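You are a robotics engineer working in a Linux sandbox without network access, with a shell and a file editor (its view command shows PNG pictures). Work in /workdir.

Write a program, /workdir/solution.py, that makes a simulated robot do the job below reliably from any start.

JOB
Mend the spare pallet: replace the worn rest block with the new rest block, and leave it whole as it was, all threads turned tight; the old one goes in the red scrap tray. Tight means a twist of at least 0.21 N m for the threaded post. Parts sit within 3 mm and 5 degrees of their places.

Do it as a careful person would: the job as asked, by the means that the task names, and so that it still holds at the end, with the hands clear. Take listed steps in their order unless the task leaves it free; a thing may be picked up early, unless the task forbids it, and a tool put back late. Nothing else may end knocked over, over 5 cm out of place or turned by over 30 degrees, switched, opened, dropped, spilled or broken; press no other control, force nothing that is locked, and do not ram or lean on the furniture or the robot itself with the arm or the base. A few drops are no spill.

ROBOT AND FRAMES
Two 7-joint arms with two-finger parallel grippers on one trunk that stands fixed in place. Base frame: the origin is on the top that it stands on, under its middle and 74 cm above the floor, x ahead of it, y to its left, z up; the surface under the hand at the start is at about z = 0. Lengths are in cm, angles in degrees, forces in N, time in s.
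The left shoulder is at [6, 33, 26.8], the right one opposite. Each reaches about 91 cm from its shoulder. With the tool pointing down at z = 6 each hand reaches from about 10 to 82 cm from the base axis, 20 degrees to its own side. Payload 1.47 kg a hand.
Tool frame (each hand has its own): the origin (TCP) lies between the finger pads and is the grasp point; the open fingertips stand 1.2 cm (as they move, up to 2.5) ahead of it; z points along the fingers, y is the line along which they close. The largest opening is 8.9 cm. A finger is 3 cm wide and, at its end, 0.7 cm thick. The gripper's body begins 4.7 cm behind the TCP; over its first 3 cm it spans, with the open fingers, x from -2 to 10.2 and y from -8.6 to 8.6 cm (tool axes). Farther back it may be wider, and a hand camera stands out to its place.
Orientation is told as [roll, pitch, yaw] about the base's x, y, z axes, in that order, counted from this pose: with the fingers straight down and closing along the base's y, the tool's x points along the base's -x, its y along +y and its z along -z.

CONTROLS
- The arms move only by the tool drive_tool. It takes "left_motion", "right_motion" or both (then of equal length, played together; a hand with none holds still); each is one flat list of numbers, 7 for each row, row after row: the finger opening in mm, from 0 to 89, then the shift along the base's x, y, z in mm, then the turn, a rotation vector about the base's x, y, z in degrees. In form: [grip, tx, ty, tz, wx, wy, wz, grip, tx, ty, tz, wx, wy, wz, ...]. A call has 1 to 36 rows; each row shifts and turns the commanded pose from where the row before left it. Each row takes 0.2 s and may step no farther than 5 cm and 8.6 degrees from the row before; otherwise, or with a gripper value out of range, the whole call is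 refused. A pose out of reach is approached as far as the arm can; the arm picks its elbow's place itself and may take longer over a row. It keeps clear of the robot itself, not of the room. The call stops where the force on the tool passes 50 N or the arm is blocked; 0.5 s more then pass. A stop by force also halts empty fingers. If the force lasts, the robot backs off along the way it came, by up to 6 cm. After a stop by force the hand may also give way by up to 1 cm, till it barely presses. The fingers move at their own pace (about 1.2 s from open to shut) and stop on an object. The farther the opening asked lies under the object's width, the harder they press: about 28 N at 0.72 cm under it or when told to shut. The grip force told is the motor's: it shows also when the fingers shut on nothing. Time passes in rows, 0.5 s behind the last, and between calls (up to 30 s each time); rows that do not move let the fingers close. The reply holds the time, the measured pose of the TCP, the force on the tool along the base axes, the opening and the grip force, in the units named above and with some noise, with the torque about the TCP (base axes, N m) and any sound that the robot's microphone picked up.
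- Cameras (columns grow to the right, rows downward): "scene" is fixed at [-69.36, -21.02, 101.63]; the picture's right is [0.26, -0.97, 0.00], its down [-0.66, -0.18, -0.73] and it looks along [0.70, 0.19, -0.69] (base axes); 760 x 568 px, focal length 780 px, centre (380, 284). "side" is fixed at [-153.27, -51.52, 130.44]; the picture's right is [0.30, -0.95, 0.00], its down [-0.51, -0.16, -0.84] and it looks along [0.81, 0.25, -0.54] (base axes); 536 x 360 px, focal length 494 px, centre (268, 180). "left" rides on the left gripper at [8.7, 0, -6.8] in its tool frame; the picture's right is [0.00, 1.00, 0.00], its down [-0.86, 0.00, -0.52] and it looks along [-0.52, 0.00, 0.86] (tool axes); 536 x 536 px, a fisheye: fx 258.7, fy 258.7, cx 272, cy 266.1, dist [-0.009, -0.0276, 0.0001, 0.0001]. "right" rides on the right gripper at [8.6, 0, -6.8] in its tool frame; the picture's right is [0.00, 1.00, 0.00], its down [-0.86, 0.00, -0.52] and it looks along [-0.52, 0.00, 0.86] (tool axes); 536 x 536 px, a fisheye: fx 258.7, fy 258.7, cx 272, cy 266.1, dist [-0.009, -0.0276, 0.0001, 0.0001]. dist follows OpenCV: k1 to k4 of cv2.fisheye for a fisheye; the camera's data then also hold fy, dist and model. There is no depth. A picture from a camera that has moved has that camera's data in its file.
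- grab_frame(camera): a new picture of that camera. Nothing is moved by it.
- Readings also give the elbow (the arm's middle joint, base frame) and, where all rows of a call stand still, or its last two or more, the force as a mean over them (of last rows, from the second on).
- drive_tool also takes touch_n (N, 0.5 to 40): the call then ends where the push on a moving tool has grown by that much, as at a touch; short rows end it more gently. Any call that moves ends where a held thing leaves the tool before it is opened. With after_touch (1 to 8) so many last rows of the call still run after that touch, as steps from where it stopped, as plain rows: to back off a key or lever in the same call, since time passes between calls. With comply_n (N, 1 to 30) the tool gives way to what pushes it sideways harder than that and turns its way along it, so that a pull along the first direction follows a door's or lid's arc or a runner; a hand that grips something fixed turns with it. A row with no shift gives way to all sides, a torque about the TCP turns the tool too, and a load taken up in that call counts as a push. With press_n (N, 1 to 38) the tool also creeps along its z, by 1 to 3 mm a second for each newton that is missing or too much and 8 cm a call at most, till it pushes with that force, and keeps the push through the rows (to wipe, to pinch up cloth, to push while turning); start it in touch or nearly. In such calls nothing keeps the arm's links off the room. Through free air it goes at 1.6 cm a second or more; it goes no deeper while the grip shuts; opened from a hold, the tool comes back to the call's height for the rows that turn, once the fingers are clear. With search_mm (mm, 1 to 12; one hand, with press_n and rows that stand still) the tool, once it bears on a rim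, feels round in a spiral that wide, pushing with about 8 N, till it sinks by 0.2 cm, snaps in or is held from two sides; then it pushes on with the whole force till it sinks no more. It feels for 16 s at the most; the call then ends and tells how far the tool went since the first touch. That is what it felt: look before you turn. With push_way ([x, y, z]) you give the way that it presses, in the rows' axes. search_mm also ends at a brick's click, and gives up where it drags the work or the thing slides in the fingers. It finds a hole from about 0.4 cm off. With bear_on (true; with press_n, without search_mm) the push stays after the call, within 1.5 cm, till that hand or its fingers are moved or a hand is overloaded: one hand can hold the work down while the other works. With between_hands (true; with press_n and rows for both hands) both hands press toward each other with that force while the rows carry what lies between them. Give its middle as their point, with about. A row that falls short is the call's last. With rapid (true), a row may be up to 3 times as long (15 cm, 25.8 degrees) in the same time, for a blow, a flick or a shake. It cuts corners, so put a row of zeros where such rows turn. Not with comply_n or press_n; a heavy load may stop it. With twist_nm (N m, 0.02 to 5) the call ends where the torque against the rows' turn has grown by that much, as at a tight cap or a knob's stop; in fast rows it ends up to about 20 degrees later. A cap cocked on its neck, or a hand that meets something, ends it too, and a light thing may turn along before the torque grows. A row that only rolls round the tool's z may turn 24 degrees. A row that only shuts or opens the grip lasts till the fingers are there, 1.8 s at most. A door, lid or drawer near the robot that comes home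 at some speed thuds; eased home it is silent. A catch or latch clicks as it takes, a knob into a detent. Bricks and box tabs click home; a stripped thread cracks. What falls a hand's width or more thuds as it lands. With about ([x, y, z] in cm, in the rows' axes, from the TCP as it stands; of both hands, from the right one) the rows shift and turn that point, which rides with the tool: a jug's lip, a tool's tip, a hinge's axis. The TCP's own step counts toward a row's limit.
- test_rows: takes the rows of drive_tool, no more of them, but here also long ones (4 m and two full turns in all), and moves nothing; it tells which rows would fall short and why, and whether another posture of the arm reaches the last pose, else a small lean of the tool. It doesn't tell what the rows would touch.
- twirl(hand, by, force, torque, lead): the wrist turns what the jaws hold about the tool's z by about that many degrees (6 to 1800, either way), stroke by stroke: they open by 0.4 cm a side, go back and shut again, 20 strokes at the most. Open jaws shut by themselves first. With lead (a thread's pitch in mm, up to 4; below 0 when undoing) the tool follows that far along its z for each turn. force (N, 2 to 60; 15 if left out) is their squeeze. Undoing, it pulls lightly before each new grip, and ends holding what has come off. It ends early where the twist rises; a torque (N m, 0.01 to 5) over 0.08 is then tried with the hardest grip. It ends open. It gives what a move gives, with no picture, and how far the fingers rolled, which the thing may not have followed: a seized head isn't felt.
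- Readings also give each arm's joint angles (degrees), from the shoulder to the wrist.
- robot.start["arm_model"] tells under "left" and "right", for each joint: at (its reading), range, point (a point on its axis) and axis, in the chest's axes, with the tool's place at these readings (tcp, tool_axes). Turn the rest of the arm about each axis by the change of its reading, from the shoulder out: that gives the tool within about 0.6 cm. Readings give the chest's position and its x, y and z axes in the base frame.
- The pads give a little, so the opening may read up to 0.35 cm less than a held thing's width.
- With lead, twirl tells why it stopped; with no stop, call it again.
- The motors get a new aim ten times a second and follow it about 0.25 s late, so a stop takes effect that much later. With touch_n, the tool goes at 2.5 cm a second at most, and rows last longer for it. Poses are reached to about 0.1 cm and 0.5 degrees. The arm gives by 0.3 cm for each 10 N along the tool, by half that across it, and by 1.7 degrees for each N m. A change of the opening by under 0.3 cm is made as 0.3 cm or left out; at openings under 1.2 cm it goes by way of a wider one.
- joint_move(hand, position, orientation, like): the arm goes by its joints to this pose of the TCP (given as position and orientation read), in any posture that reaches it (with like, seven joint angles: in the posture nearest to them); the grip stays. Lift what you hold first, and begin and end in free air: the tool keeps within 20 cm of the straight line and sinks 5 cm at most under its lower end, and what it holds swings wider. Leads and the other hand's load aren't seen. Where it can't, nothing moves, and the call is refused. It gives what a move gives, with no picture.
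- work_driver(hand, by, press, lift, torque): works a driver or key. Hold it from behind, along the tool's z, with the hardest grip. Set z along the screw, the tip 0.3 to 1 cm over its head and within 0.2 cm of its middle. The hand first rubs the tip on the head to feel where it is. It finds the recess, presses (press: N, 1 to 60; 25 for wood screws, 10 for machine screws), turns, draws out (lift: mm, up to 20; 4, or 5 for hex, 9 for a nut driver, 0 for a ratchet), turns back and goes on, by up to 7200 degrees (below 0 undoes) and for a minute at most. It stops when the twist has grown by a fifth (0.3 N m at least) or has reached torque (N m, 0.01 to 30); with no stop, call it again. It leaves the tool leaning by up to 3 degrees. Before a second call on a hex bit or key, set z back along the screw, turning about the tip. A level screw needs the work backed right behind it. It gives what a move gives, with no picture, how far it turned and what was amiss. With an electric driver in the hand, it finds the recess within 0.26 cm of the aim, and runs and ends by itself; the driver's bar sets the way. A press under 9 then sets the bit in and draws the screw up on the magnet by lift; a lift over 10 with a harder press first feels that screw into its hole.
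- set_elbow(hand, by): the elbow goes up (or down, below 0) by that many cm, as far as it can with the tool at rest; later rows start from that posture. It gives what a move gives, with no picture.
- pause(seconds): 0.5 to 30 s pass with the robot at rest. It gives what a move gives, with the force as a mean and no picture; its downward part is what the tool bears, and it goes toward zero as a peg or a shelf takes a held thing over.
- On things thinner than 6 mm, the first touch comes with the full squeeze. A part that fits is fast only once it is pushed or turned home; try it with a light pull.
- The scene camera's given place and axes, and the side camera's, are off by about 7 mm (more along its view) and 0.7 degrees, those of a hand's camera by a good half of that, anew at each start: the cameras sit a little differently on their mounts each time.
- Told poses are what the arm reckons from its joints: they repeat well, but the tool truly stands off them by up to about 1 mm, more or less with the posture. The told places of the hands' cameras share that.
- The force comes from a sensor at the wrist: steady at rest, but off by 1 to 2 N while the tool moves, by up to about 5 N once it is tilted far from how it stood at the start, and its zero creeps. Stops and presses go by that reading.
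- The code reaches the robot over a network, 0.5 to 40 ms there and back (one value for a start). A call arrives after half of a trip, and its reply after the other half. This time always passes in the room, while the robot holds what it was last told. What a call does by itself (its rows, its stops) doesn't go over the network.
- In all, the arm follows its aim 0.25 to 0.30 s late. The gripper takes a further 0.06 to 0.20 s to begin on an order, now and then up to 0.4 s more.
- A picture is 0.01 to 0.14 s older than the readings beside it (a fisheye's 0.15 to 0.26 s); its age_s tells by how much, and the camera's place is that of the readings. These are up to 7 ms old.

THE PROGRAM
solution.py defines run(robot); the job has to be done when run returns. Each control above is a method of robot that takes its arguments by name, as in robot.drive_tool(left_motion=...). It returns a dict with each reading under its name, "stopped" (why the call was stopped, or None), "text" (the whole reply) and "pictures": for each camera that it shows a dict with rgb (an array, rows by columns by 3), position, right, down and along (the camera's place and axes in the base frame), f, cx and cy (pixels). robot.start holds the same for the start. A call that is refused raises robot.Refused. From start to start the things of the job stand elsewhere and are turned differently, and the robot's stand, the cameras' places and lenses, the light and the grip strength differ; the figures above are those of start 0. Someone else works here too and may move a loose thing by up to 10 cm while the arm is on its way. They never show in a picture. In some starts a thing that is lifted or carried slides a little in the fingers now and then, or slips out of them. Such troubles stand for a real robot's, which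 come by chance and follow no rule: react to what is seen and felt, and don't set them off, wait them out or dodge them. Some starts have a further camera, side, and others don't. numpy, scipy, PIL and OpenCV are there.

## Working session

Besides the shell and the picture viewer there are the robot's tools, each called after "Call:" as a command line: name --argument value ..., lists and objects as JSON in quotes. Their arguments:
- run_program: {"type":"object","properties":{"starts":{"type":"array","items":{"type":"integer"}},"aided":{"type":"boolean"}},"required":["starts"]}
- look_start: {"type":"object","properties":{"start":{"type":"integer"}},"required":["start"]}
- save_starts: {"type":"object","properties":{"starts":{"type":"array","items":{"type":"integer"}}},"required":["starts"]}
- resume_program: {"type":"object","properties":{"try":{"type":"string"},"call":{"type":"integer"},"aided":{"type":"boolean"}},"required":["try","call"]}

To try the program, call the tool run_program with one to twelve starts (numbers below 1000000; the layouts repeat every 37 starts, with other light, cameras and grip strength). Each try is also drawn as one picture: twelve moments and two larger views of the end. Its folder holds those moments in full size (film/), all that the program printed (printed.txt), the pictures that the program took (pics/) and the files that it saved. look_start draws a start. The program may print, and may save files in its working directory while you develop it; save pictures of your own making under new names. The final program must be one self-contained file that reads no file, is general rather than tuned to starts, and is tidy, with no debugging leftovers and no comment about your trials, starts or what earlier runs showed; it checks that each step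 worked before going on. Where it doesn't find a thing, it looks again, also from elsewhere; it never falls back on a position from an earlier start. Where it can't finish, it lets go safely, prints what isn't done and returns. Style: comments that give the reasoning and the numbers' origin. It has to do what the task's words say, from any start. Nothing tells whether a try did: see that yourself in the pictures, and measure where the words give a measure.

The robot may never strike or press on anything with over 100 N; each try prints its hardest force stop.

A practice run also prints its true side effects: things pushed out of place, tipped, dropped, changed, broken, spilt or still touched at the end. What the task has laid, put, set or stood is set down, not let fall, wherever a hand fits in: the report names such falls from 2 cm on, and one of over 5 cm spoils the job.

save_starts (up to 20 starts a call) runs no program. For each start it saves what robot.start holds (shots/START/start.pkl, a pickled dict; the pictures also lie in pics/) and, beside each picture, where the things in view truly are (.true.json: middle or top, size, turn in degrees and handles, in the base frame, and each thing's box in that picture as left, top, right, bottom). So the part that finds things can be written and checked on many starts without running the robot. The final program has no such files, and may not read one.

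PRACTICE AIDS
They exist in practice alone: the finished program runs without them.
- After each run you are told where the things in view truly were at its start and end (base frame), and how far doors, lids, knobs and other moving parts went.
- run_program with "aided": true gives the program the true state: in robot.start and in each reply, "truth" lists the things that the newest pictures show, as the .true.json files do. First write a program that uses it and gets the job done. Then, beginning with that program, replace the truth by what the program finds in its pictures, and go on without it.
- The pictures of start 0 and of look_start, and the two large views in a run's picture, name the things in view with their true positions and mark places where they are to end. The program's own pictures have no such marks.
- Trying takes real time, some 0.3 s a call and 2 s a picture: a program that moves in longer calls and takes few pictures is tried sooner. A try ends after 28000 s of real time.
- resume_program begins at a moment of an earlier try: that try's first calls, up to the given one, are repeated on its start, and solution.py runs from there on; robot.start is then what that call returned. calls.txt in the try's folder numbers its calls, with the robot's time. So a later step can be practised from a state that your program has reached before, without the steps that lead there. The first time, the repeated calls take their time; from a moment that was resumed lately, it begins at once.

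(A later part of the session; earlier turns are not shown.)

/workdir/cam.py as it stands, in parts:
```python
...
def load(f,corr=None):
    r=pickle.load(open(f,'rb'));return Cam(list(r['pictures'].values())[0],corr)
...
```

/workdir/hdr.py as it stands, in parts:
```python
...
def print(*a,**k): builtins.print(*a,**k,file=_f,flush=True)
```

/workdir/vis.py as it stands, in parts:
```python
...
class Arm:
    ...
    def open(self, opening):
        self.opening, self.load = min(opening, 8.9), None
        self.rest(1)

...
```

View /workdir/v/s315.png

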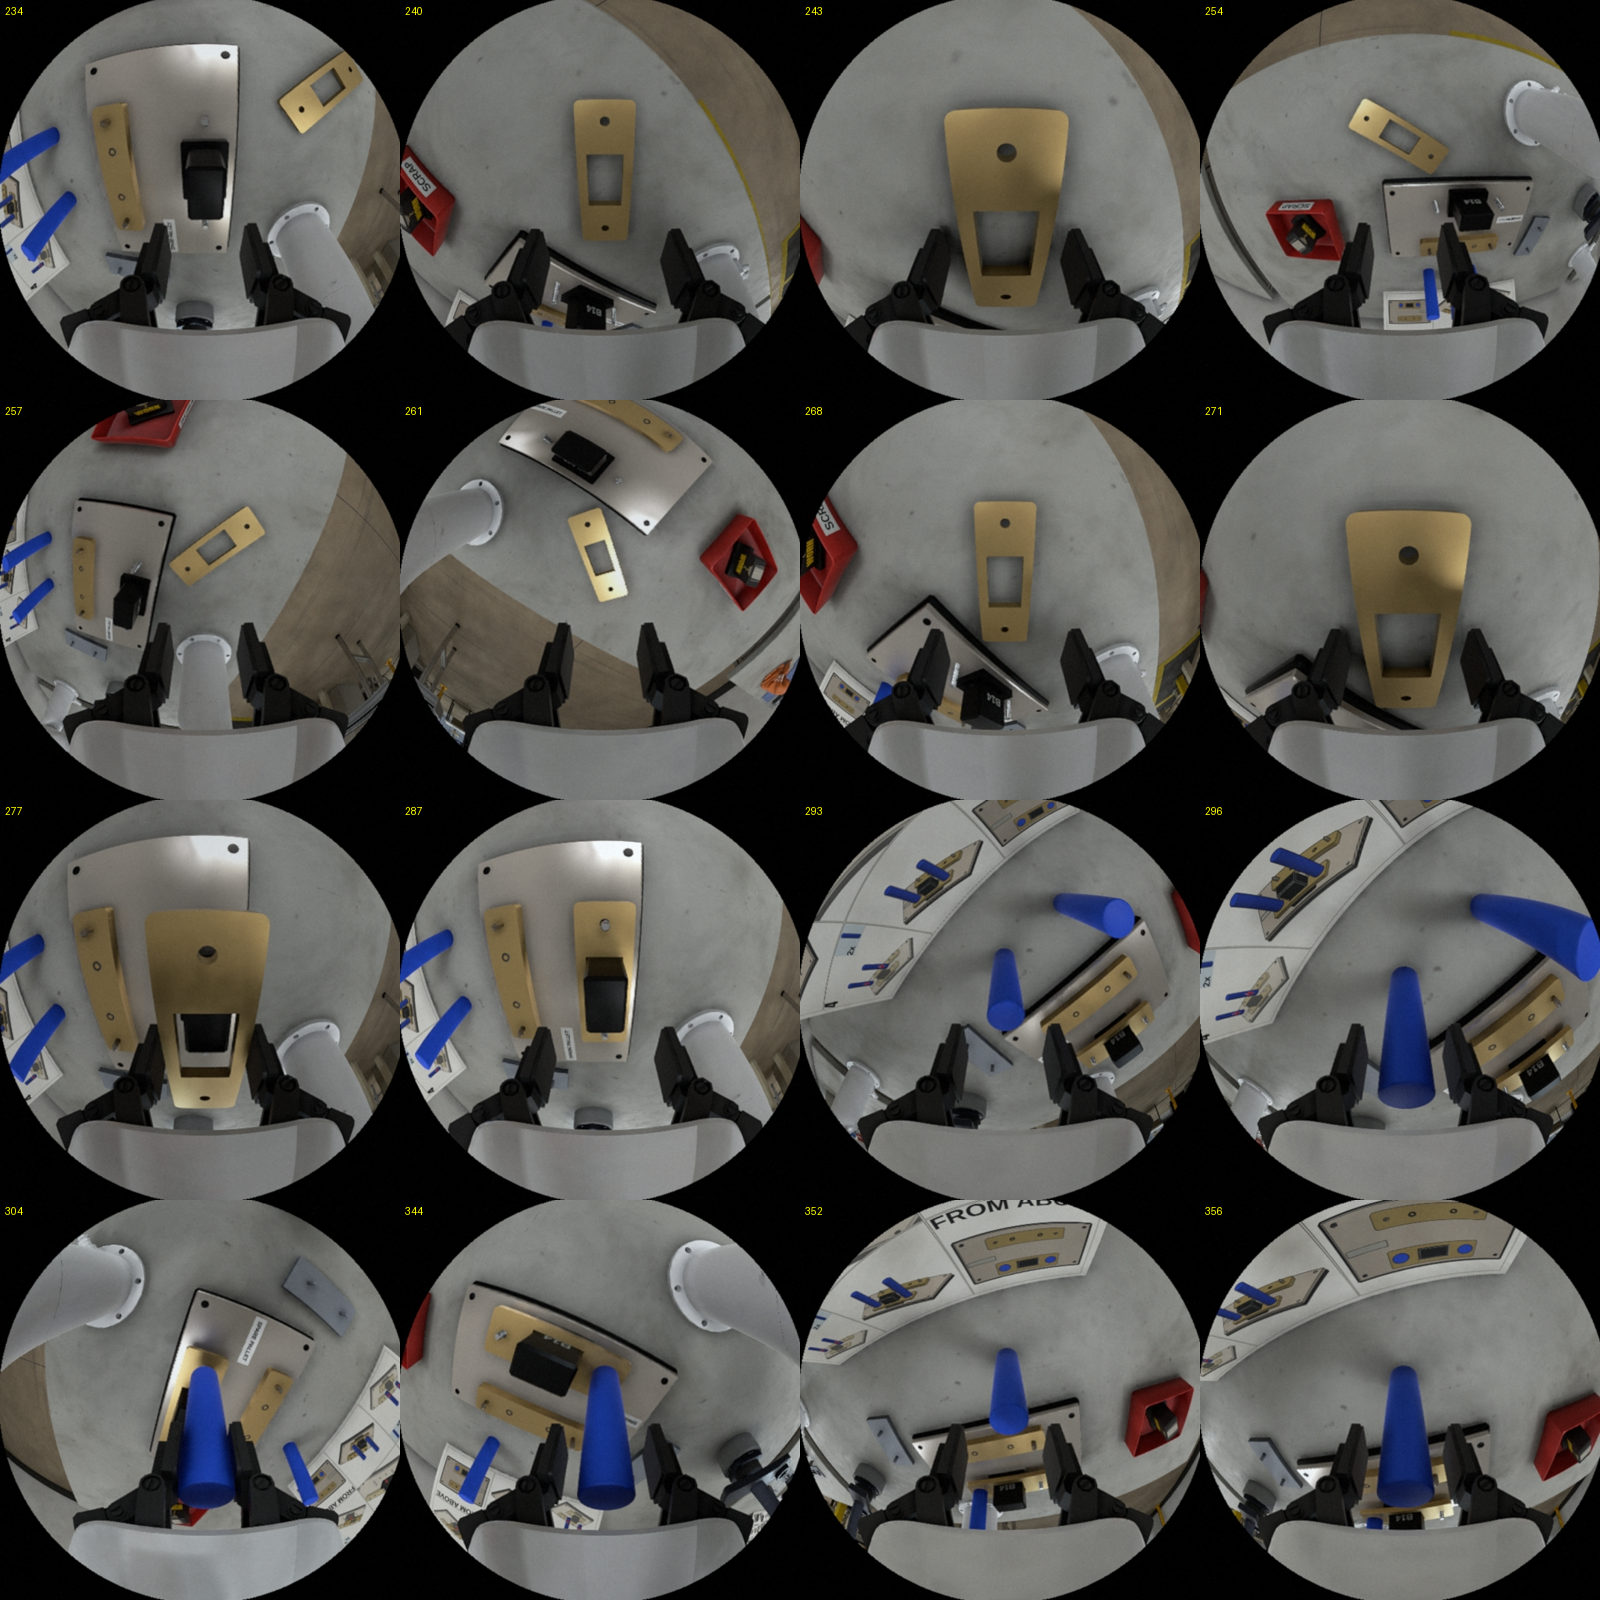

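```bash
cd /workdir && for s in 314 318 319; do echo "== $s"; ls runs/059_start$s/pics | grep png | sed 's/.png//' | tr '\n' ' '; echo; done; ls *.py | tr '\n' ' '; grep -l -i "probe" *.py 2>/dev/null
```

```text
== 314
000_left 000_right 000_scene 000_side 013_left 016_left 020_left 024_left 028_left 036_left 040_left 041_left 096_left 102_left 110_left 113_left 114_left 170_left 176_left 182_left 186_left 191_left 197_left 203_left 206_left 214_left 220_left 226_left 229_left 235_left 245_left 251_left 260_left 263_left 267_left 273_left 277_left 282_left 290_left 297_left 300_left 307_left 346_left 354_left 357_left 362_left 402_left 407_left 410_left 438_left 443_left 446_left 483_left 488_left 491_left 505_left 510_left 514_left 518_left 
== 318
000_left 000_right 000_scene 000_side 013_left 016_left 020_left 024_left 028_left 036_left 040_left 041_left 098_left 104_left 113_left 116_left 117_left 168_left 174_left 180_left 184_left 189_left 195_left 201_left 204_left 211_left 217_left 224_left 231_left 235_left 239_left 246_left 250_left 256_left 265_left 271_left 274_left 280_left 290_left 297_left 300_left 306_left 349_left 357_left 360_left 367_left 409_left 414_left 418_left 461_left 466_left 469_left 505_left 510_left 513_left 530_left 534_left 538_left 542_left 
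== 319
000_left 000_right 000_scene 000_side 012_left 015_left 020_left 025_left 029_left 036_left 040_left 041_left 098_left 104_left 111_left 115_left 116_left 170_left 174_left 178_left 181_left 189_left 197_left 202_left 208_left 212_left 217_left 223_left 230_left 233_left 240_left 245_left 252_left 255_left 261_left 270_left 277_left 280_left 291_left 294_left 298_left 305_left 308_left 313_left 320_left 327_left 330_left 338_left 381_left 389_left 392_left 400_left 441_left 446_left 449_left 480_left 485_left 489_left 556_left 561_left 564_left 577_left 581_left 585_left 589_left 
cam.py crop.py dv.py e1.py e2.py e3.py e4.py e5.py e6.py ed.py final.py final2.py final3.py hdr.py layouts.py lib0.py lib1.py mkdrop.py mkres.py mont.py pA.py probe.py probe_dis.py showp.py solution.py t1.py t10.py t11.py t2.py t3.py t4.py t5.py t6.py t7.py t8.py t9.py tab.py tq.py u1.py u10.py u11.py u12.py u13.py u14.py u15.py u16.py u17.py u18.py u19.py u2.py u20.py u21.py u22.py u23.py u24.py u25.py u26.py u27.py u28.py u29.py u3.py u30.py u31.py u32.py u33.py u34.py u4.py u5.py u6.py u7.py u8.py u9.py vis.py x_drop.py x_head.py x_probe.py x_tight.py x_tmp.py tq.py
x_probe.py
```

View /workdir/runs/059_start319/film.png

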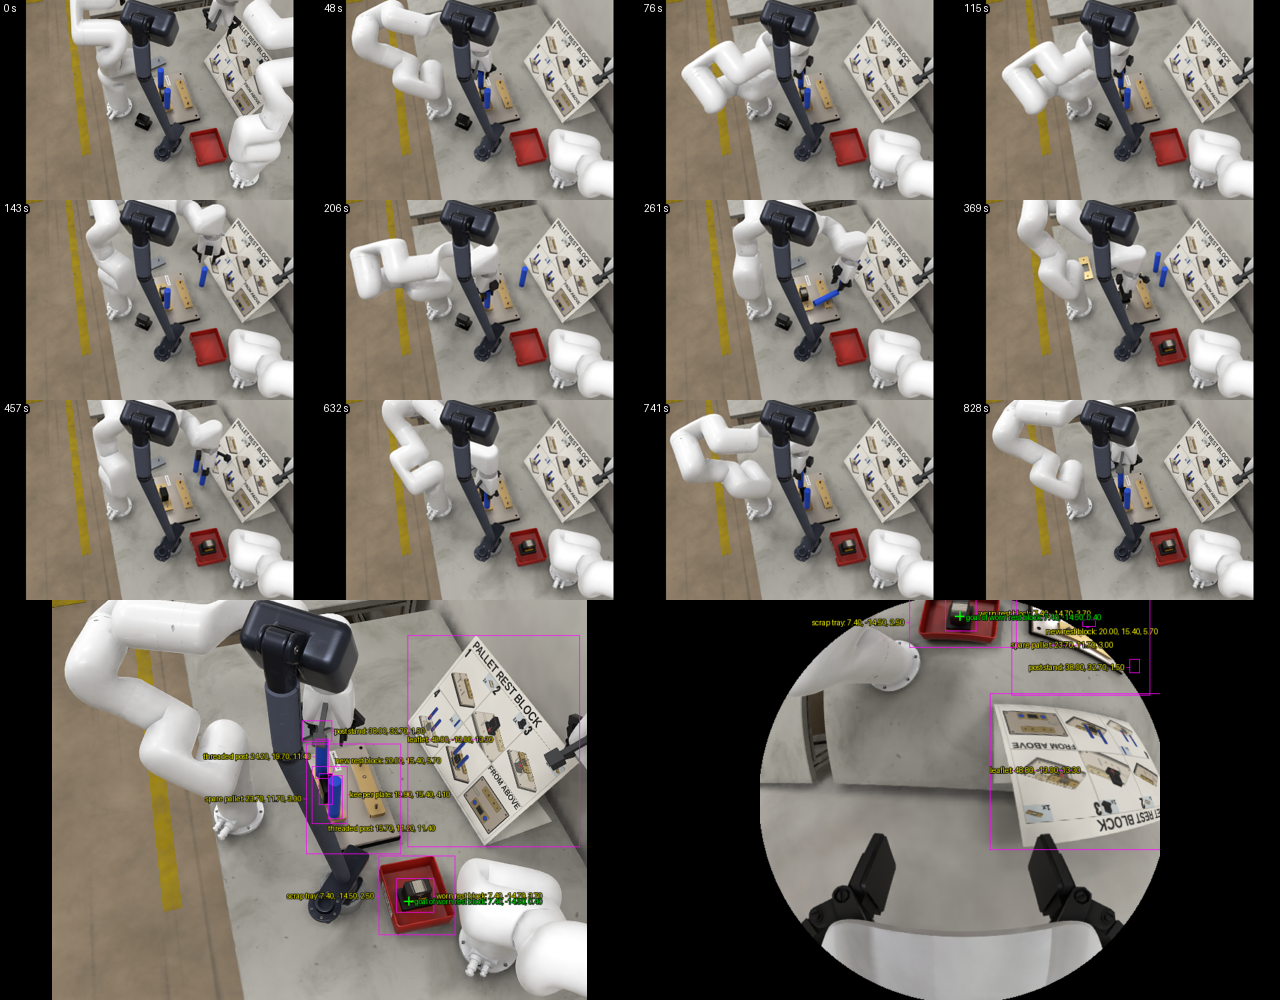

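```bash
cd /workdir && python3 -c "
from PIL import Image, ImageDraw
n=[(314,'197'),(314,'245'),(314,'251'),(314,'260'),(314,'263'),(314,'267'),(314,'273'),(314,'277'),(318,'217'),(318,'224'),(318,'231'),(318,'246')]
W=Image.new('RGB',(4*400,3*400))
for i,(s,k) in enumerate(n):
    im=Image.open(f'runs/059_start{s}/pics/{k}_left.png').resize((400,400)); ImageDraw.Draw(im).text((5,5),f'{s} {k}',fill=(255,255,0))
    W.paste(im,((i%4)*400,(i//4)*400))
W.save('v/s314.png')"; cat x_probe.py; echo ------; cat x_tight.py | head -60
```

```text
def _probe(self, torques):
    r = self.robot.r.grab_frame(camera=self.arm.side); self.robot.n += 1
    LOG('PROBE', f'{torques[-1]:.2f}', [(t['yaw'], t['foot_top_z'][0]) for t in r['truth'] if t['name'] in ('threaded post', 'keeper plate')])
Job.probe = _probe
------


def run(robot):
    def posts():
        t = robot.grab_frame(camera=arm.side)["truth"]
        return [x for x in t if x["name"] == "threaded post"]
    seen = [x for s in ("left", "right") for x in robot.grab_frame(camera=s)["truth"] if x["name"] == "threaded post"]
    arm = Arm(robot, "left" if seen[0]["centre"][1] > 0 else "right")
    arm.open(5.2)
    for post in posts():
        c = np.array(post["centre"])
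        near = lambda: min(posts(), key=lambda x: norm(np.array(x["centre"]) - c))["yaw"]
        goal = arm.upright(c + UP * 4.85, 40)
        arm.follow(arm.swing(arm.polar(arm.aim), arm.polar(shifted(goal, UP * 10))), 4)
        arm.settle(goal, np.zeros(3))
        before = near()
        arm.rest(3); zero = arm.read("wrist_torque")[2]
        arm.grip(3.0); arm.give_way()
        torques = []
        while len(torques) < 20 and (len(torques) < 2 or min(torques[-2:]) < 0.24):
            arm.play(arm.roll(-1.5) * 3); torques.append(round(float(arm.read("wrist_torque")[2] - zero), 2))
        arm.open(5.2); arm.rest(2)
        print("post", c, "yaw", before, "->", near(), "torques", torques)
        arm.line(shifted(arm.aim, UP * 10))
```

View /workdir/v/s314.png

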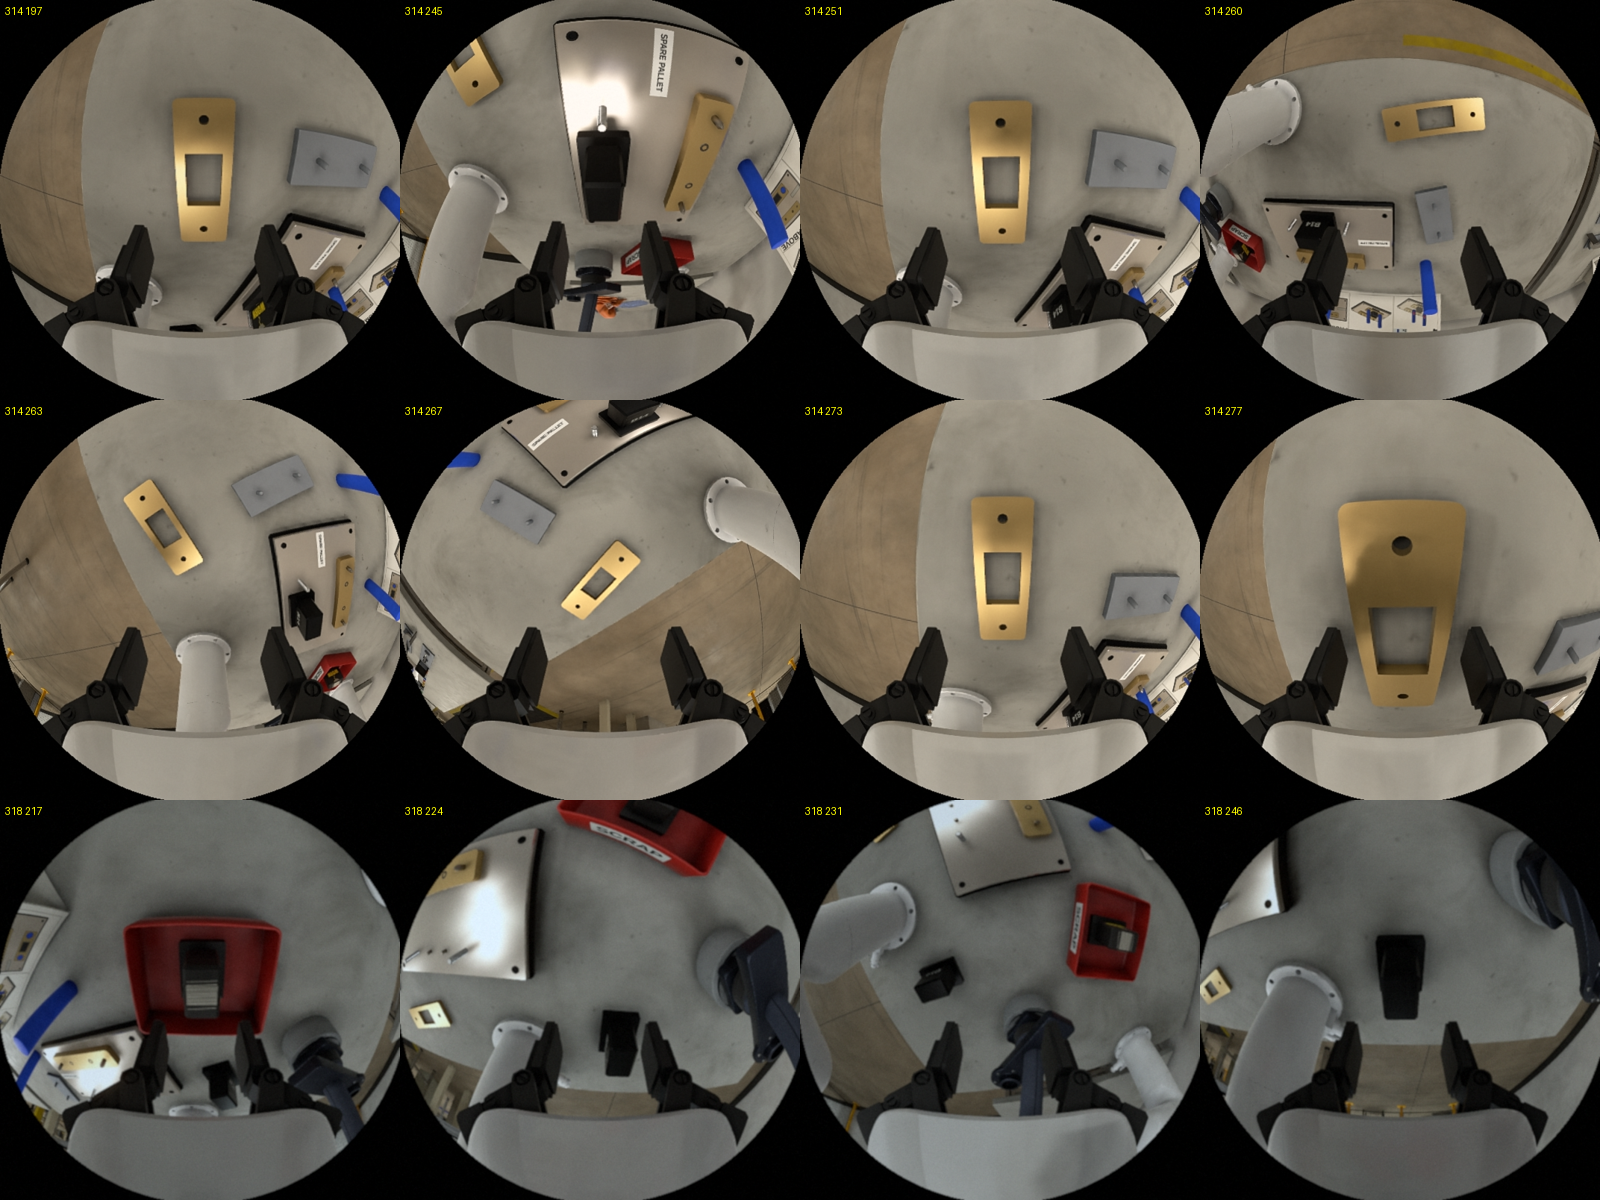

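Call:
run_program --starts '[320,321,322,323,324,325,326,327,328,329,330,331]' --aided false

```text
start 320: the program ran to its end; ended at 870 s after 549 calls; force stops 0; side effects: none; picture: runs/060_start320/film.png
truly, at the start (base frame, cm): new rest block middle [27.2, -51.3, 3.3], turned 23.0 degrees; keeper plate middle [27.0, -29.6, 4.1], turned -45.0 degrees; threaded post middle [22.8, -25.3, 11.5], turned -45.0 degrees; threaded post middle [31.3, -33.8, 11.5], turned -45.0 degrees; worn rest block middle [27.0, -29.6, 5.7], turned -45.0 degrees; red scrap tray top [59.4, -42.8, 0.4], turned -37.0 degrees; leaflet middle [55.0, -0.3, 13.3], turned -51.0 degrees; spare pallet middle [30.7, -25.8, 3.0], turned -45.0 degrees; post stand middle [12.8, -10.4, 1.5], turned -28.0 degrees; scrap tray middle [59.4, -42.8, 2.5], turned -37.0 degrees
truly, at the end (base frame, cm): new rest block middle [26.9, -29.5, 5.7], turned -45.0 degrees; keeper plate middle [26.9, -29.6, 4.1], turned -45.0 degrees; threaded post middle [22.7, -25.3, 11.4], turned -102.0 degrees; threaded post middle [31.2, -33.8, 11.4], turned -135.0 degrees; worn rest block middle [65.2, -50.8, 3.7], turned 180.0 degrees; red scrap tray top [65.2, -50.9, 0.4], turned -60.0 degrees; spare pallet middle [30.6, -25.8, 3.0], turned -45.0 degrees; post stand middle [12.8, -10.4, 1.5], turned -28.0 degrees; leaflet middle [55.0, -0.3, 13.3], turned -51.0 degrees
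Trouble to put the worn block in the tray: it slipped out of the fingers.
Trouble to put the worn block in the tray: the hand could not get round it.
Trouble to put the keeper plate back: it slipped out of the fingers.
The pallet is mended.

start 321: the program ran to its end; ended at 822 s after 542 calls; force stops 0; side effects: none; picture: runs/060_start321/film.png
truly, at the start (base frame, cm): new rest block middle [3.7, 14.0, 3.3], turned 16.0 degrees; keeper plate middle [27.0, 29.6, 4.1], turned -135.0 degrees; threaded post middle [31.3, 33.8, 11.5], turned -135.0 degrees; threaded post middle [22.8, 25.3, 11.5], turned -135.0 degrees; worn rest block middle [27.0, 29.6, 5.7], turned -135.0 degrees; red scrap tray top [18.2, 0.6, 0.4], turned -131.0 degrees; post stand middle [42.4, 48.8, 1.5], turned -101.0 degrees; spare pallet middle [30.7, 25.8, 3.0], turned -135.0 degrees
truly, at the end (base frame, cm): new rest block middle [27.0, 29.6, 5.7], turned 45.0 degrees; keeper plate middle [27.0, 29.6, 4.1], turned -135.0 degrees; threaded post middle [31.2, 33.8, 11.4], turned -127.0 degrees; threaded post middle [22.7, 25.3, 11.4], turned -162.0 degrees; worn rest block middle [18.1, 1.0, 3.7], turned 139.0 degrees; red scrap tray top [18.2, 0.6, 0.4], turned -131.0 degrees; spare pallet middle [30.7, 25.9, 3.0], turned -135.0 degrees; post stand middle [42.4, 48.8, 1.5], turned -101.0 degrees; scrap tray middle [18.2, 0.6, 2.5], turned -131.0 degrees; leaflet middle [60.6, 10.5, 13.3], turned -120.0 degrees
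Trouble to put the new block on: it is not where it was.
Trouble to put the new block on: the hand could not get round it.
Trouble to put the new block on: it slipped out of the fingers.
The pallet is mended.

start 322: the program ran to its end; ended at 741 s after 494 calls; force stops 0; side effects: none; picture: runs/060_start322/film.png
truly, at the start (base frame, cm): new rest block middle [9.3, 9.4, 3.3], turned 1.0 degrees; keeper plate middle [27.0, 29.6, 4.1], turned -135.0 degrees; threaded post middle [31.3, 33.8, 11.5], turned -135.0 degrees; threaded post middle [22.8, 25.3, 11.5], turned -135.0 degrees; worn rest block middle [27.0, 29.6, 5.7], turned -135.0 degrees; red scrap tray top [15.8, -5.8, 0.4], turned -160.0 degrees; post stand middle [49.3, 46.7, 1.5], turned -105.0 degrees; spare pallet middle [30.7, 25.8, 3.0], turned -135.0 degrees
truly, at the end (base frame, cm): new rest block middle [27.0, 29.6, 5.7], turned 45.0 degrees; keeper plate middle [27.0, 29.6, 4.1], turned -136.0 degrees; threaded post middle [31.2, 33.8, 11.4], turned -122.0 degrees; threaded post middle [22.7, 25.3, 11.4], turned -163.0 degrees; worn rest block middle [15.7, -5.8, 3.7], turned 140.0 degrees; red scrap tray top [15.8, -5.8, 0.4], turned -160.0 degrees; spare pallet middle [30.7, 25.9, 3.0], turned -135.0 degrees; leaflet middle [51.6, 9.0, 13.3], turned -142.0 degrees; post stand middle [49.3, 46.7, 1.5], turned -105.0 degrees
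Trouble to put the keeper plate back: it is not where it was.
Trouble to put the keeper plate back: the arm fell short.
The pallet is mended.

start 323: the program ran to its end; ended at 727 s after 464 calls; force stops 0; side effects: none; picture: runs/060_start323/film.png
truly, at the start (base frame, cm): new rest block middle [37.7, -54.5, 3.3], turned -160.0 degrees; keeper plate middle [27.0, -29.6, 4.1], turned -45.0 degrees; threaded post middle [22.8, -25.3, 11.5], turned -45.0 degrees; threaded post middle [31.3, -33.8, 11.5], turned -45.0 degrees; worn rest block middle [27.0, -29.6, 5.7], turned -45.0 degrees; red scrap tray top [54.6, -49.9, 0.4], turned -39.0 degrees; leaflet middle [43.9, -5.0, 13.3], turned -44.0 degrees; scrap tray middle [54.6, -49.9, 2.5], turned -39.0 degrees; spare pallet middle [30.7, -25.8, 3.0], turned -45.0 degrees
truly, at the end (base frame, cm): new rest block middle [27.0, -29.6, 5.7], turned -45.0 degrees; keeper plate middle [27.0, -29.6, 4.1], turned -45.0 degrees; threaded post middle [22.7, -25.4, 11.4], turned -98.0 degrees; threaded post middle [31.3, -33.9, 11.4], turned -141.0 degrees; worn rest block middle [54.6, -49.9, 3.7], turned -99.0 degrees; red scrap tray top [54.6, -49.9, 0.4], turned -39.0 degrees; spare pallet middle [30.7, -25.9, 3.0], turned -45.0 degrees; leaflet middle [43.9, -5.0, 13.3], turned -44.0 degrees; post stand middle [7.3, -12.5, 1.5], turned -55.0 degrees; scrap tray middle [54.6, -49.9, 2.5], turned -39.0 degrees
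Trouble to put the new block on: it is not where it was.
The pallet is mended.

start 324: the program ran to its end; ended at 828 s after 534 calls; force stops 0; side effects: none; picture: runs/060_start324/film.png
truly, at the start (base frame, cm): new rest block middle [35.4, -50.7, 3.3], turned 42.0 degrees; keeper plate middle [27.0, -29.6, 4.1], turned -45.0 degrees; threaded post middle [22.8, -25.3, 11.5], turned -45.0 degrees; threaded post middle [31.3, -33.8, 11.5], turned -45.0 degrees; worn rest block middle [27.0, -29.6, 5.7], turned -45.0 degrees; red scrap tray top [52.1, -45.2, 0.4], turned -46.0 degrees; scrap tray middle [52.1, -45.2, 2.5], turned -46.0 degrees; spare pallet middle [30.7, -25.8, 3.0], turned -45.0 degrees; leaflet middle [58.7, -7.2, 13.3], turned -30.0 degrees
truly, at the end (base frame, cm): new rest block middle [27.0, -29.6, 5.7], turned -45.0 degrees; keeper plate middle [27.0, -29.6, 4.1], turned -45.0 degrees; threaded post middle [22.8, -25.3, 11.4], turned -101.0 degrees; threaded post middle [31.2, -33.8, 11.4], turned -143.0 degrees; worn rest block middle [52.1, -45.2, 3.7], turned 14.0 degrees; red scrap tray top [52.1, -45.2, 0.4], turned -46.0 degrees; spare pallet middle [30.7, -25.8, 3.0], turned -45.0 degrees; post stand middle [7.2, -10.8, 1.5], turned -51.0 degrees; scrap tray middle [52.1, -45.2, 2.5], turned -46.0 degrees; leaflet middle [58.7, -7.2, 13.3], turned -30.0 degrees
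Trouble to put the keeper plate back: it is not where it was.
The pallet is mended.

start 325: the program ran to its end; ended at 683 s after 455 calls; force stops 0; side effects: none; picture: runs/060_start325/film.png
truly, at the start (base frame, cm): new rest block middle [5.6, 14.9, 3.3], turned -106.0 degrees; keeper plate middle [27.0, 22.5, 4.1], turned -135.0 degrees; threaded post middle [31.3, 26.7, 11.5], turned -135.0 degrees; threaded post middle [22.8, 18.2, 11.5], turned -135.0 degrees; worn rest block middle [27.0, 22.5, 5.7], turned -135.0 degrees; red scrap tray top [15.1, -7.4, 0.4], turned -103.0 degrees; spare pallet middle [30.7, 18.8, 3.0], turned -135.0 degrees; post stand middle [53.1, 32.0, 1.5], turned -117.0 degrees; leaflet middle [50.0, -2.8, 13.3], turned -135.0 degrees
truly, at the end (base frame, cm): new rest block middle [27.0, 22.5, 5.7], turned 45.0 degrees; keeper plate middle [27.1, 22.5, 4.1], turned -135.0 degrees; threaded post middle [31.2, 26.8, 11.4], turned -139.0 degrees; threaded post middle [22.8, 18.3, 11.4], turned -180.0 degrees; worn rest block middle [15.3, -7.4, 3.7], turned 138.0 degrees; red scrap tray top [15.1, -7.4, 0.4], turned -103.0 degrees; spare pallet middle [30.7, 18.8, 3.0], turned -135.0 degrees; leaflet middle [50.0, -2.8, 13.3], turned -135.0 degrees; post stand middle [53.1, 32.0, 1.5], turned -117.0 degrees; scrap tray middle [15.1, -7.4, 2.5], turned -103.0 degrees
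The pallet is mended.

start 326: the program ran to its end; ended at 700 s after 457 calls; force stops 0; side effects: none; picture: runs/060_start326/film.png
truly, at the start (base frame, cm): new rest block middle [29.5, -48.6, 3.3], turned -11.0 degrees; keeper plate middle [27.0, -29.6, 4.1], turned -45.0 degrees; threaded post middle [22.8, -25.3, 11.5], turned -45.0 degrees; threaded post middle [31.3, -33.8, 11.5], turned -45.0 degrees; worn rest block middle [27.0, -29.6, 5.7], turned -45.0 degrees; red scrap tray top [51.0, -48.6, 0.4], turned -75.0 degrees; leaflet middle [52.1, -1.7, 13.3], turned -43.0 degrees; scrap tray middle [51.0, -48.6, 2.5], turned -75.0 degrees; spare pallet middle [30.7, -25.8, 3.0], turned -45.0 degrees
truly, at the end (base frame, cm): new rest block middle [27.0, -29.6, 5.7], turned -45.0 degrees; keeper plate middle [27.0, -29.6, 4.1], turned -45.0 degrees; threaded post middle [22.7, -25.4, 11.4], turned -101.0 degrees; threaded post middle [31.2, -33.8, 11.4], turned -135.0 degrees; worn rest block middle [50.8, -48.6, 3.7], turned 16.0 degrees; red scrap tray top [51.0, -48.6, 0.4], turned -75.0 degrees; spare pallet middle [30.7, -25.9, 3.0], turned -45.0 degrees; post stand middle [7.2, -18.3, 1.5], turned -61.0 degrees; scrap tray middle [51.0, -48.6, 2.5], turned -75.0 degrees; leaflet middle [52.1, -1.7, 13.3], turned -43.0 degrees
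The pallet is mended.

start 327: the program ran to its end; ended at 763 s after 502 calls; force stops 0; side effects: none; picture: runs/060_start327/film.png
truly, at the start (base frame, cm): new rest block middle [9.8, 9.7, 3.3], turned 164.0 degrees; keeper plate middle [23.5, 26.0, 4.1], turned -135.0 degrees; threaded post middle [27.7, 30.3, 11.5], turned -135.0 degrees; threaded post middle [19.2, 21.8, 11.5], turned -135.0 degrees; worn rest block middle [23.5, 26.0, 5.7], turned -135.0 degrees; red scrap tray top [15.7, -6.4, 0.4], turned -148.0 degrees; post stand middle [32.7, 49.0, 1.5], turned -126.0 degrees; spare pallet middle [27.2, 22.3, 3.0], turned -135.0 degrees
truly, at the end (base frame, cm): new rest block middle [23.4, 26.1, 5.7], turned -135.0 degrees; keeper plate middle [23.5, 26.1, 4.1], turned -135.0 degrees; threaded post middle [27.7, 30.3, 11.4], turned -135.0 degrees; threaded post middle [19.2, 21.8, 11.4], turned 180.0 degrees; worn rest block middle [15.7, -6.3, 3.7], turned 152.0 degrees; red scrap tray top [15.7, -6.4, 0.4], turned -148.0 degrees; spare pallet middle [27.1, 22.3, 3.0], turned -135.0 degrees; post stand middle [32.7, 49.0, 1.5], turned -126.0 degrees; leaflet middle [57.2, 9.3, 13.3], turned -144.0 degrees; scrap tray middle [15.7, -6.4, 2.5], turned -148.0 degrees
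The pallet is mended.

start 328: the program ran to its end; ended at 735 s after 471 calls; force stops 0; side effects: none; picture: runs/060_start328/film.png
truly, at the start (base frame, cm): new rest block middle [24.5, -49.2, 3.3], turned -105.0 degrees; keeper plate middle [27.0, -29.6, 4.1], turned -45.0 degrees; threaded post middle [22.8, -25.3, 11.5], turned -45.0 degrees; threaded post middle [31.3, -33.8, 11.5], turned -45.0 degrees; worn rest block middle [27.0, -29.6, 5.7], turned -45.0 degrees; red scrap tray top [60.0, -40.1, 0.4], turned -62.0 degrees; leaflet middle [44.5, -1.6, 13.3], turned -29.0 degrees; scrap tray middle [60.0, -40.1, 2.5], turned -62.0 degrees; spare pallet middle [30.7, -25.8, 3.0], turned -45.0 degrees; post stand middle [12.1, -13.8, 1.5], turned -27.0 degrees
truly, at the end (base frame, cm): new rest block middle [27.0, -29.6, 5.7], turned -45.0 degrees; keeper plate middle [26.9, -29.5, 4.1], turned -45.0 degrees; threaded post middle [22.7, -25.3, 11.4], turned -128.0 degrees; threaded post middle [31.2, -33.8, 11.4], turned -137.0 degrees; worn rest block middle [59.8, -40.1, 3.7], turned 27.0 degrees; red scrap tray top [60.0, -40.1, 0.4], turned -62.0 degrees; spare pallet middle [30.7, -25.8, 3.0], turned -45.0 degrees; post stand middle [12.1, -13.8, 1.5], turned -27.0 degrees; leaflet middle [44.5, -1.6, 13.3], turned -29.0 degrees; scrap tray middle [60.0, -40.1, 2.5], turned -62.0 degrees
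Trouble to put the new block on: it slipped out of the fingers.
The pallet is mended.

start 329: the program ran to its end; ended at 812 s after 550 calls; force stops 0; side effects: none; picture: runs/060_start329/film.png
truly, at the start (base frame, cm): new rest block middle [5.1, 12.3, 3.3], turned 163.0 degrees; keeper plate middle [27.0, 29.6, 4.1], turned -135.0 degrees; threaded post middle [31.3, 33.8, 11.5], turned -135.0 degrees; threaded post middle [22.8, 25.3, 11.5], turned -135.0 degrees; worn rest block middle [27.0, 29.6, 5.7], turned -135.0 degrees; red scrap tray top [17.9, -2.8, 0.4], turned -122.0 degrees; post stand middle [50.3, 45.2, 1.5], turned -157.0 degrees; spare pallet middle [30.7, 25.8, 3.0], turned -135.0 degrees
truly, at the end (base frame, cm): new rest block middle [27.0, 29.6, 5.7], turned -135.0 degrees; keeper plate middle [27.0, 29.5, 4.1], turned -135.0 degrees; threaded post middle [31.3, 33.8, 11.4], turned -125.0 degrees; threaded post middle [22.8, 25.3, 11.4], turned -167.0 degrees; worn rest block middle [18.0, -2.9, 3.7], turned 148.0 degrees; red scrap tray top [17.9, -2.8, 0.4], turned -122.0 degrees; spare pallet middle [30.7, 25.8, 3.0], turned -135.0 degrees; post stand middle [50.3, 45.2, 1.5], turned -157.0 degrees; scrap tray middle [17.9, -2.8, 2.5], turned -122.0 degrees
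Trouble to take the keeper plate off: it slipped out of the fingers.
The pallet is mended.

start 330: the program ran to its end; ended at 716 s after 456 calls; force stops 0; side effects: none; picture: runs/060_start330/film.png
truly, at the start (base frame, cm): new rest block middle [21.0, 2.9, 3.3], turned -168.0 degrees; keeper plate middle [23.2, 25.0, 4.1], turned -90.0 degrees; threaded post middle [23.2, 31.0, 11.5], turned -90.0 degrees; threaded post middle [23.2, 19.0, 11.5], turned -90.0 degrees; worn rest block middle [23.2, 25.0, 5.7], turned -90.0 degrees; red scrap tray top [50.0, 1.7, 0.4], turned -60.0 degrees; scrap tray middle [50.0, 1.7, 2.5], turned -60.0 degrees; leaflet middle [51.5, 37.2, 13.3], turned -96.0 degrees; post stand middle [18.5, 46.8, 1.5], turned -83.0 degrees; spare pallet middle [28.5, 25.0, 3.0], turned -90.0 degrees
truly, at the end (base frame, cm): new rest block middle [23.2, 25.0, 5.7], turned -90.0 degrees; keeper plate middle [23.1, 25.0, 4.1], turned -90.0 degrees; threaded post middle [23.2, 31.0, 11.4], turned -132.0 degrees; threaded post middle [23.2, 19.0, 11.4], turned 153.0 degrees; worn rest block middle [49.9, 1.9, 3.7], turned 0.0 degrees; red scrap tray top [50.0, 1.7, 0.4], turned -60.0 degrees; spare pallet middle [28.4, 25.0, 3.0], turned -90.0 degrees; leaflet middle [51.5, 37.2, 13.3], turned -96.0 degrees; post stand middle [18.5, 46.8, 1.5], turned -83.0 degrees; scrap tray middle [50.0, 1.7, 2.5], turned -60.0 degrees
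The pallet is mended.

start 331: the program ran to its end; ended at 726 s after 481 calls; force stops 0; side effects: none; picture: runs/060_start331/film.png
truly, at the start (base frame, cm): new rest block middle [29.1, -47.4, 3.3], turned -58.0 degrees; keeper plate middle [27.0, -29.6, 4.1], turned -45.0 degrees; threaded post middle [22.8, -25.3, 11.5], turned -45.0 degrees; threaded post middle [31.3, -33.8, 11.5], turned -45.0 degrees; worn rest block middle [27.0, -29.6, 5.7], turned -45.0 degrees; red scrap tray top [50.1, -44.1, 0.4], turned -21.0 degrees; leaflet middle [55.2, -6.9, 13.3], turned -40.0 degrees; scrap tray middle [50.1, -44.1, 2.5], turned -21.0 degrees; spare pallet middle [30.7, -25.8, 3.0], turned -45.0 degrees
truly, at the end (base frame, cm): new rest block middle [27.0, -29.6, 5.7], turned -45.0 degrees; keeper plate middle [27.0, -29.6, 4.1], turned -45.0 degrees; threaded post middle [22.8, -25.3, 11.4], turned -73.0 degrees; threaded post middle [31.3, -33.8, 11.4], turned -136.0 degrees; worn rest block middle [50.0, -44.2, 3.7], turned -80.0 degrees; red scrap tray top [50.1, -44.1, 0.4], turned -21.0 degrees; spare pallet middle [30.7, -25.9, 3.0], turned -45.0 degrees; scrap tray middle [50.1, -44.1, 2.5], turned -21.0 degrees; post stand middle [10.5, -9.6, 1.5], turned -85.0 degrees; leaflet middle [55.2, -6.9, 13.3], turned -40.0 degrees
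Trouble to put the keeper plate back: it slipped out of the fingers.
Trouble to screw post 1 on: it sits too far askew in the fingers to be turned.
The pallet is mended.
```

View /workdir/runs/060_start320/film.png

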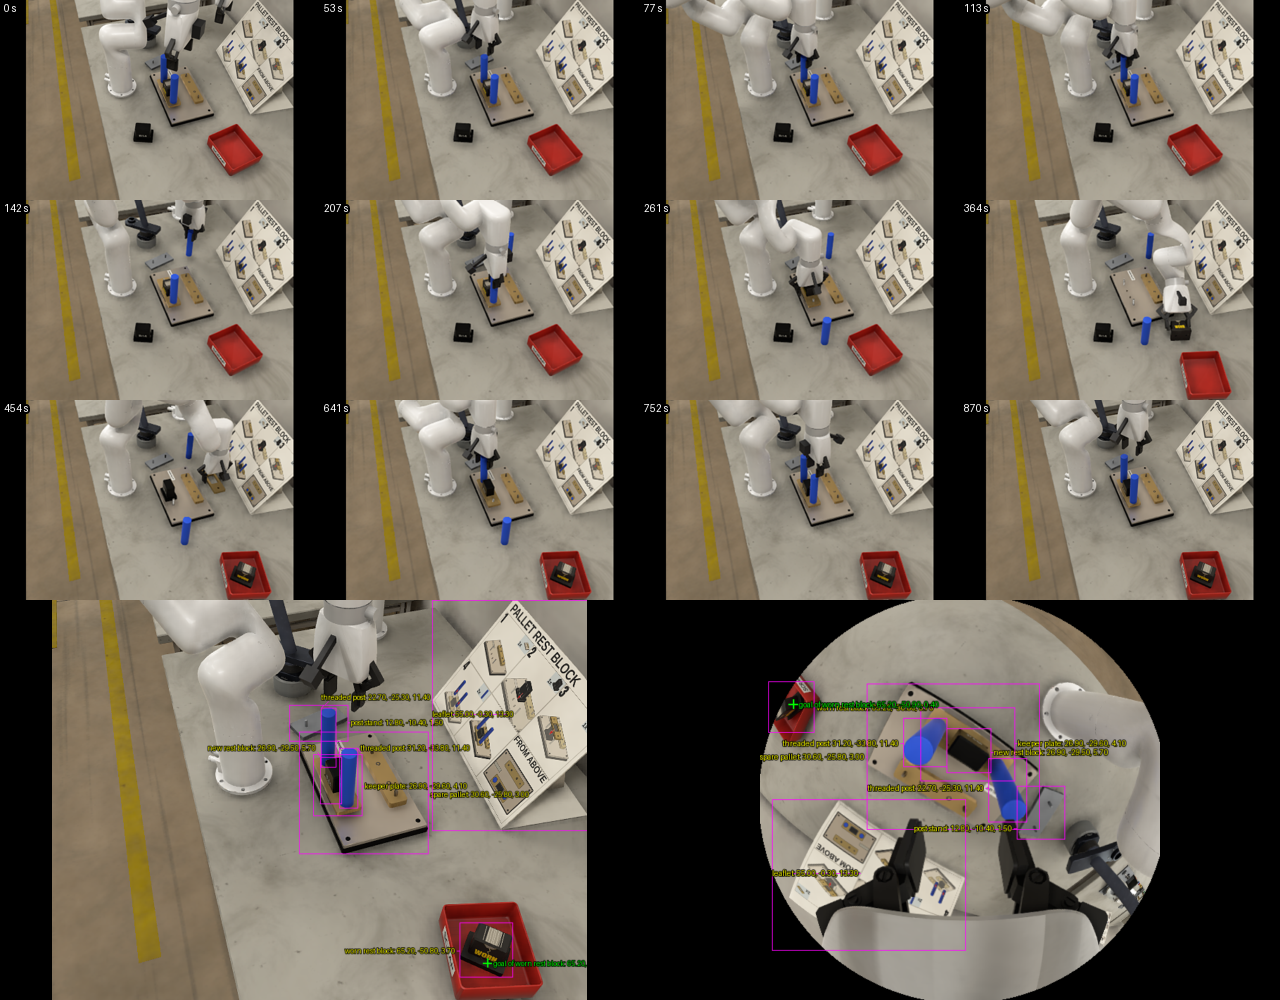

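```bash
cd /workdir; ls runs/060_start320/pics | grep png | sed 's/.png//' | tr '\n' ' '; echo; grep grab_frame runs/060_start320/calls.txt | cut -d' ' -f1,2 | tr '\n' ';'
```

```text
000_left 000_right 000_scene 000_side 012_right 015_right 019_right 023_right 028_right 037_right 041_right 042_right 095_right 101_right 108_right 111_right 112_right 161_right 167_right 173_right 177_right 183_right 189_right 195_right 198_right 211_right 214_right 217_right 227_right 235_right 240_right 249_right 257_right 262_right 269_right 272_right 278_right 284_right 290_right 293_right 298_right 308_right 315_right 319_right 330_right 333_right 336_right 344_right 347_right 352_right 357_right 364_right 367_right 372_right 378_right 386_right 389_right 395_right 436_right 444_right 447_right 453_right 495_right 501_right 504_right 528_right 533_right 537_right 566_right 571_right 575_right 589_right 593_right 596_right 600_right 
10 19.3;13 22.0;16 24.7;20 28.6;24 32.6;31 54.4;34 58.5;35 58.6;76 140.6;81 147.5;87 155.7;90 159.8;91 159.9;133 243.8;138 250.7;144 256.0;147 260.9;153 272.0;158 278.2;164 283.0;167 287.8;178 307.7;181 311.6;184 315.6;193 332.8;200 343.9;205 350.4;214 359.8;221 372.8;226 379.3;232 384.5;235 389.4;241 398.2;246 405.6;252 411.5;255 416.4;260 423.9;269 443.4;276 449.1;279 454.0;290 467.1;293 471.0;296 474.9;303 485.2;306 490.1;311 495.8;316 502.4;322 505.6;325 510.5;330 518.9;336 529.5;343 536.8;346 540.9;352 552.0;390 641.5;398 650.9;401 655.0;407 667.0;447 743.6;452 751.8;455 756.0;479 785.4;484 789.7;487 793.8;516 829.7;521 834.0;524 838.1;538 855.6;542 860.2;545 864.1;549 869.5;
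```

```bash
cd /workdir && python3 -c "
from PIL import Image, ImageDraw
import json
n=[('177',261),('183',272),('189',278),('195',283),('198',288),('211',308),('214',312),('217',316),('227',333),('235',344),('240',350),('249',360),('257',373),('262',379),('269',384),('278',398)]
W=Image.new('RGB',(4*400,4*400))
for i,(k,t) in enumerate(n):
    im=Image.open(f'runs/060_start320/pics/{k}_right.png').resize((400,400)); ImageDraw.Draw(im).text((5,5),f'{k} t={t}',fill=(255,255,0))
    W.paste(im,((i%4)*400,(i//4)*400))
    print(k,t,json.load(open(f'runs/060_start320/pics/{k}_right.json')).get('position'))
W.save('v/s320.png')"; sed -n 164,235p runs/060_start320/calls.txt | tr '\n' ';'
```

```text
177 261 [33.1, -35.77, 12.46]
183 272 [46.04, -16.74, 10.34]
189 278 [46.29, -16.76, 17.96]
195 283 [33.1, -35.73, 23.16]
198 288 [33.11, -35.77, 14.11]
211 308 [57.87, -34.32, 30.63]
214 312 [67.87, -44.44, 30.6]
217 316 [55.01, -50.31, 30.64]
227 333 [70.15, -31.02, 18.42]
235 344 [58.6, -31.21, 10.91]
240 350 [57.69, -30.03, 18.5]
249 360 [47.0, -28.46, 18.78]
257 373 [52.2, -25.26, 4.8]
262 379 [51.9, -18.85, 9.96]
269 384 [60.62, -36.71, 20.76]
278 398 [73.87, -50.85, 18.56]
164 283.0 s grab_frame;165 283.8 s drive_tool;166 287.8 s drive_tool;167 287.8 s grab_frame;168 290.1 s drive_tool;169 291.5 s drive_tool;170 292.7 s drive_tool;171 292.8 s test_rows;172 300.0 s drive_tool;173 301.2 s drive_tool;174 304.4 s drive_tool;175 304.4 s test_rows;176 304.5 s test_rows;177 307.7 s drive_tool;178 307.7 s grab_frame;179 307.8 s test_rows;180 311.6 s drive_tool;181 311.6 s grab_frame;182 311.8 s test_rows;183 315.6 s drive_tool;184 315.6 s grab_frame;185 321.1 s test_rows;186 326.3 s drive_tool;187 326.9 s test_rows;188 327.0 s test_rows;189 328.4 s drive_tool;190 329.4 s set_elbow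;191 329.5 s test_rows;192 332.7 s drive_tool;193 332.8 s grab_frame;194 333.6 s drive_tool;195 337.6 s drive_tool;196 339.4 s drive_tool;197 340.8 s drive_tool;198 340.9 s test_rows;199 343.9 s drive_tool;200 343.9 s grab_frame;201 344.9 s drive_tool;202 346.8 s drive_tool;203 348.0 s drive_tool;204 350.4 s drive_tool;205 350.4 s grab_frame;206 351.3 s drive_tool;207 354.3 s drive_tool;208 354.3 s test_rows;209 354.8 s test_rows;210 354.9 s test_rows;211 356.1 s drive_tool;212 356.2 s test_rows;213 359.8 s drive_tool;214 359.8 s grab_frame;215 360.7 s drive_tool;216 364.5 s drive_tool;217 366.3 s drive_tool;218 367.6 s drive_tool;219 367.8 s test_rows;220 372.7 s drive_tool;221 372.8 s grab_frame;222 373.7 s drive_tool;223 375.9 s drive_tool;224 377.1 s drive_tool;225 379.3 s drive_tool;226 379.3 s grab_frame;227 379.6 s test_rows;228 379.6 s test_rows;229 380.8 s drive_tool;230 380.9 s test_rows;231 384.5 s drive_tool;232 384.5 s grab_frame;233 385.4 s drive_tool;234 389.4 s drive_tool;235 389.4 s grab_frame;
```

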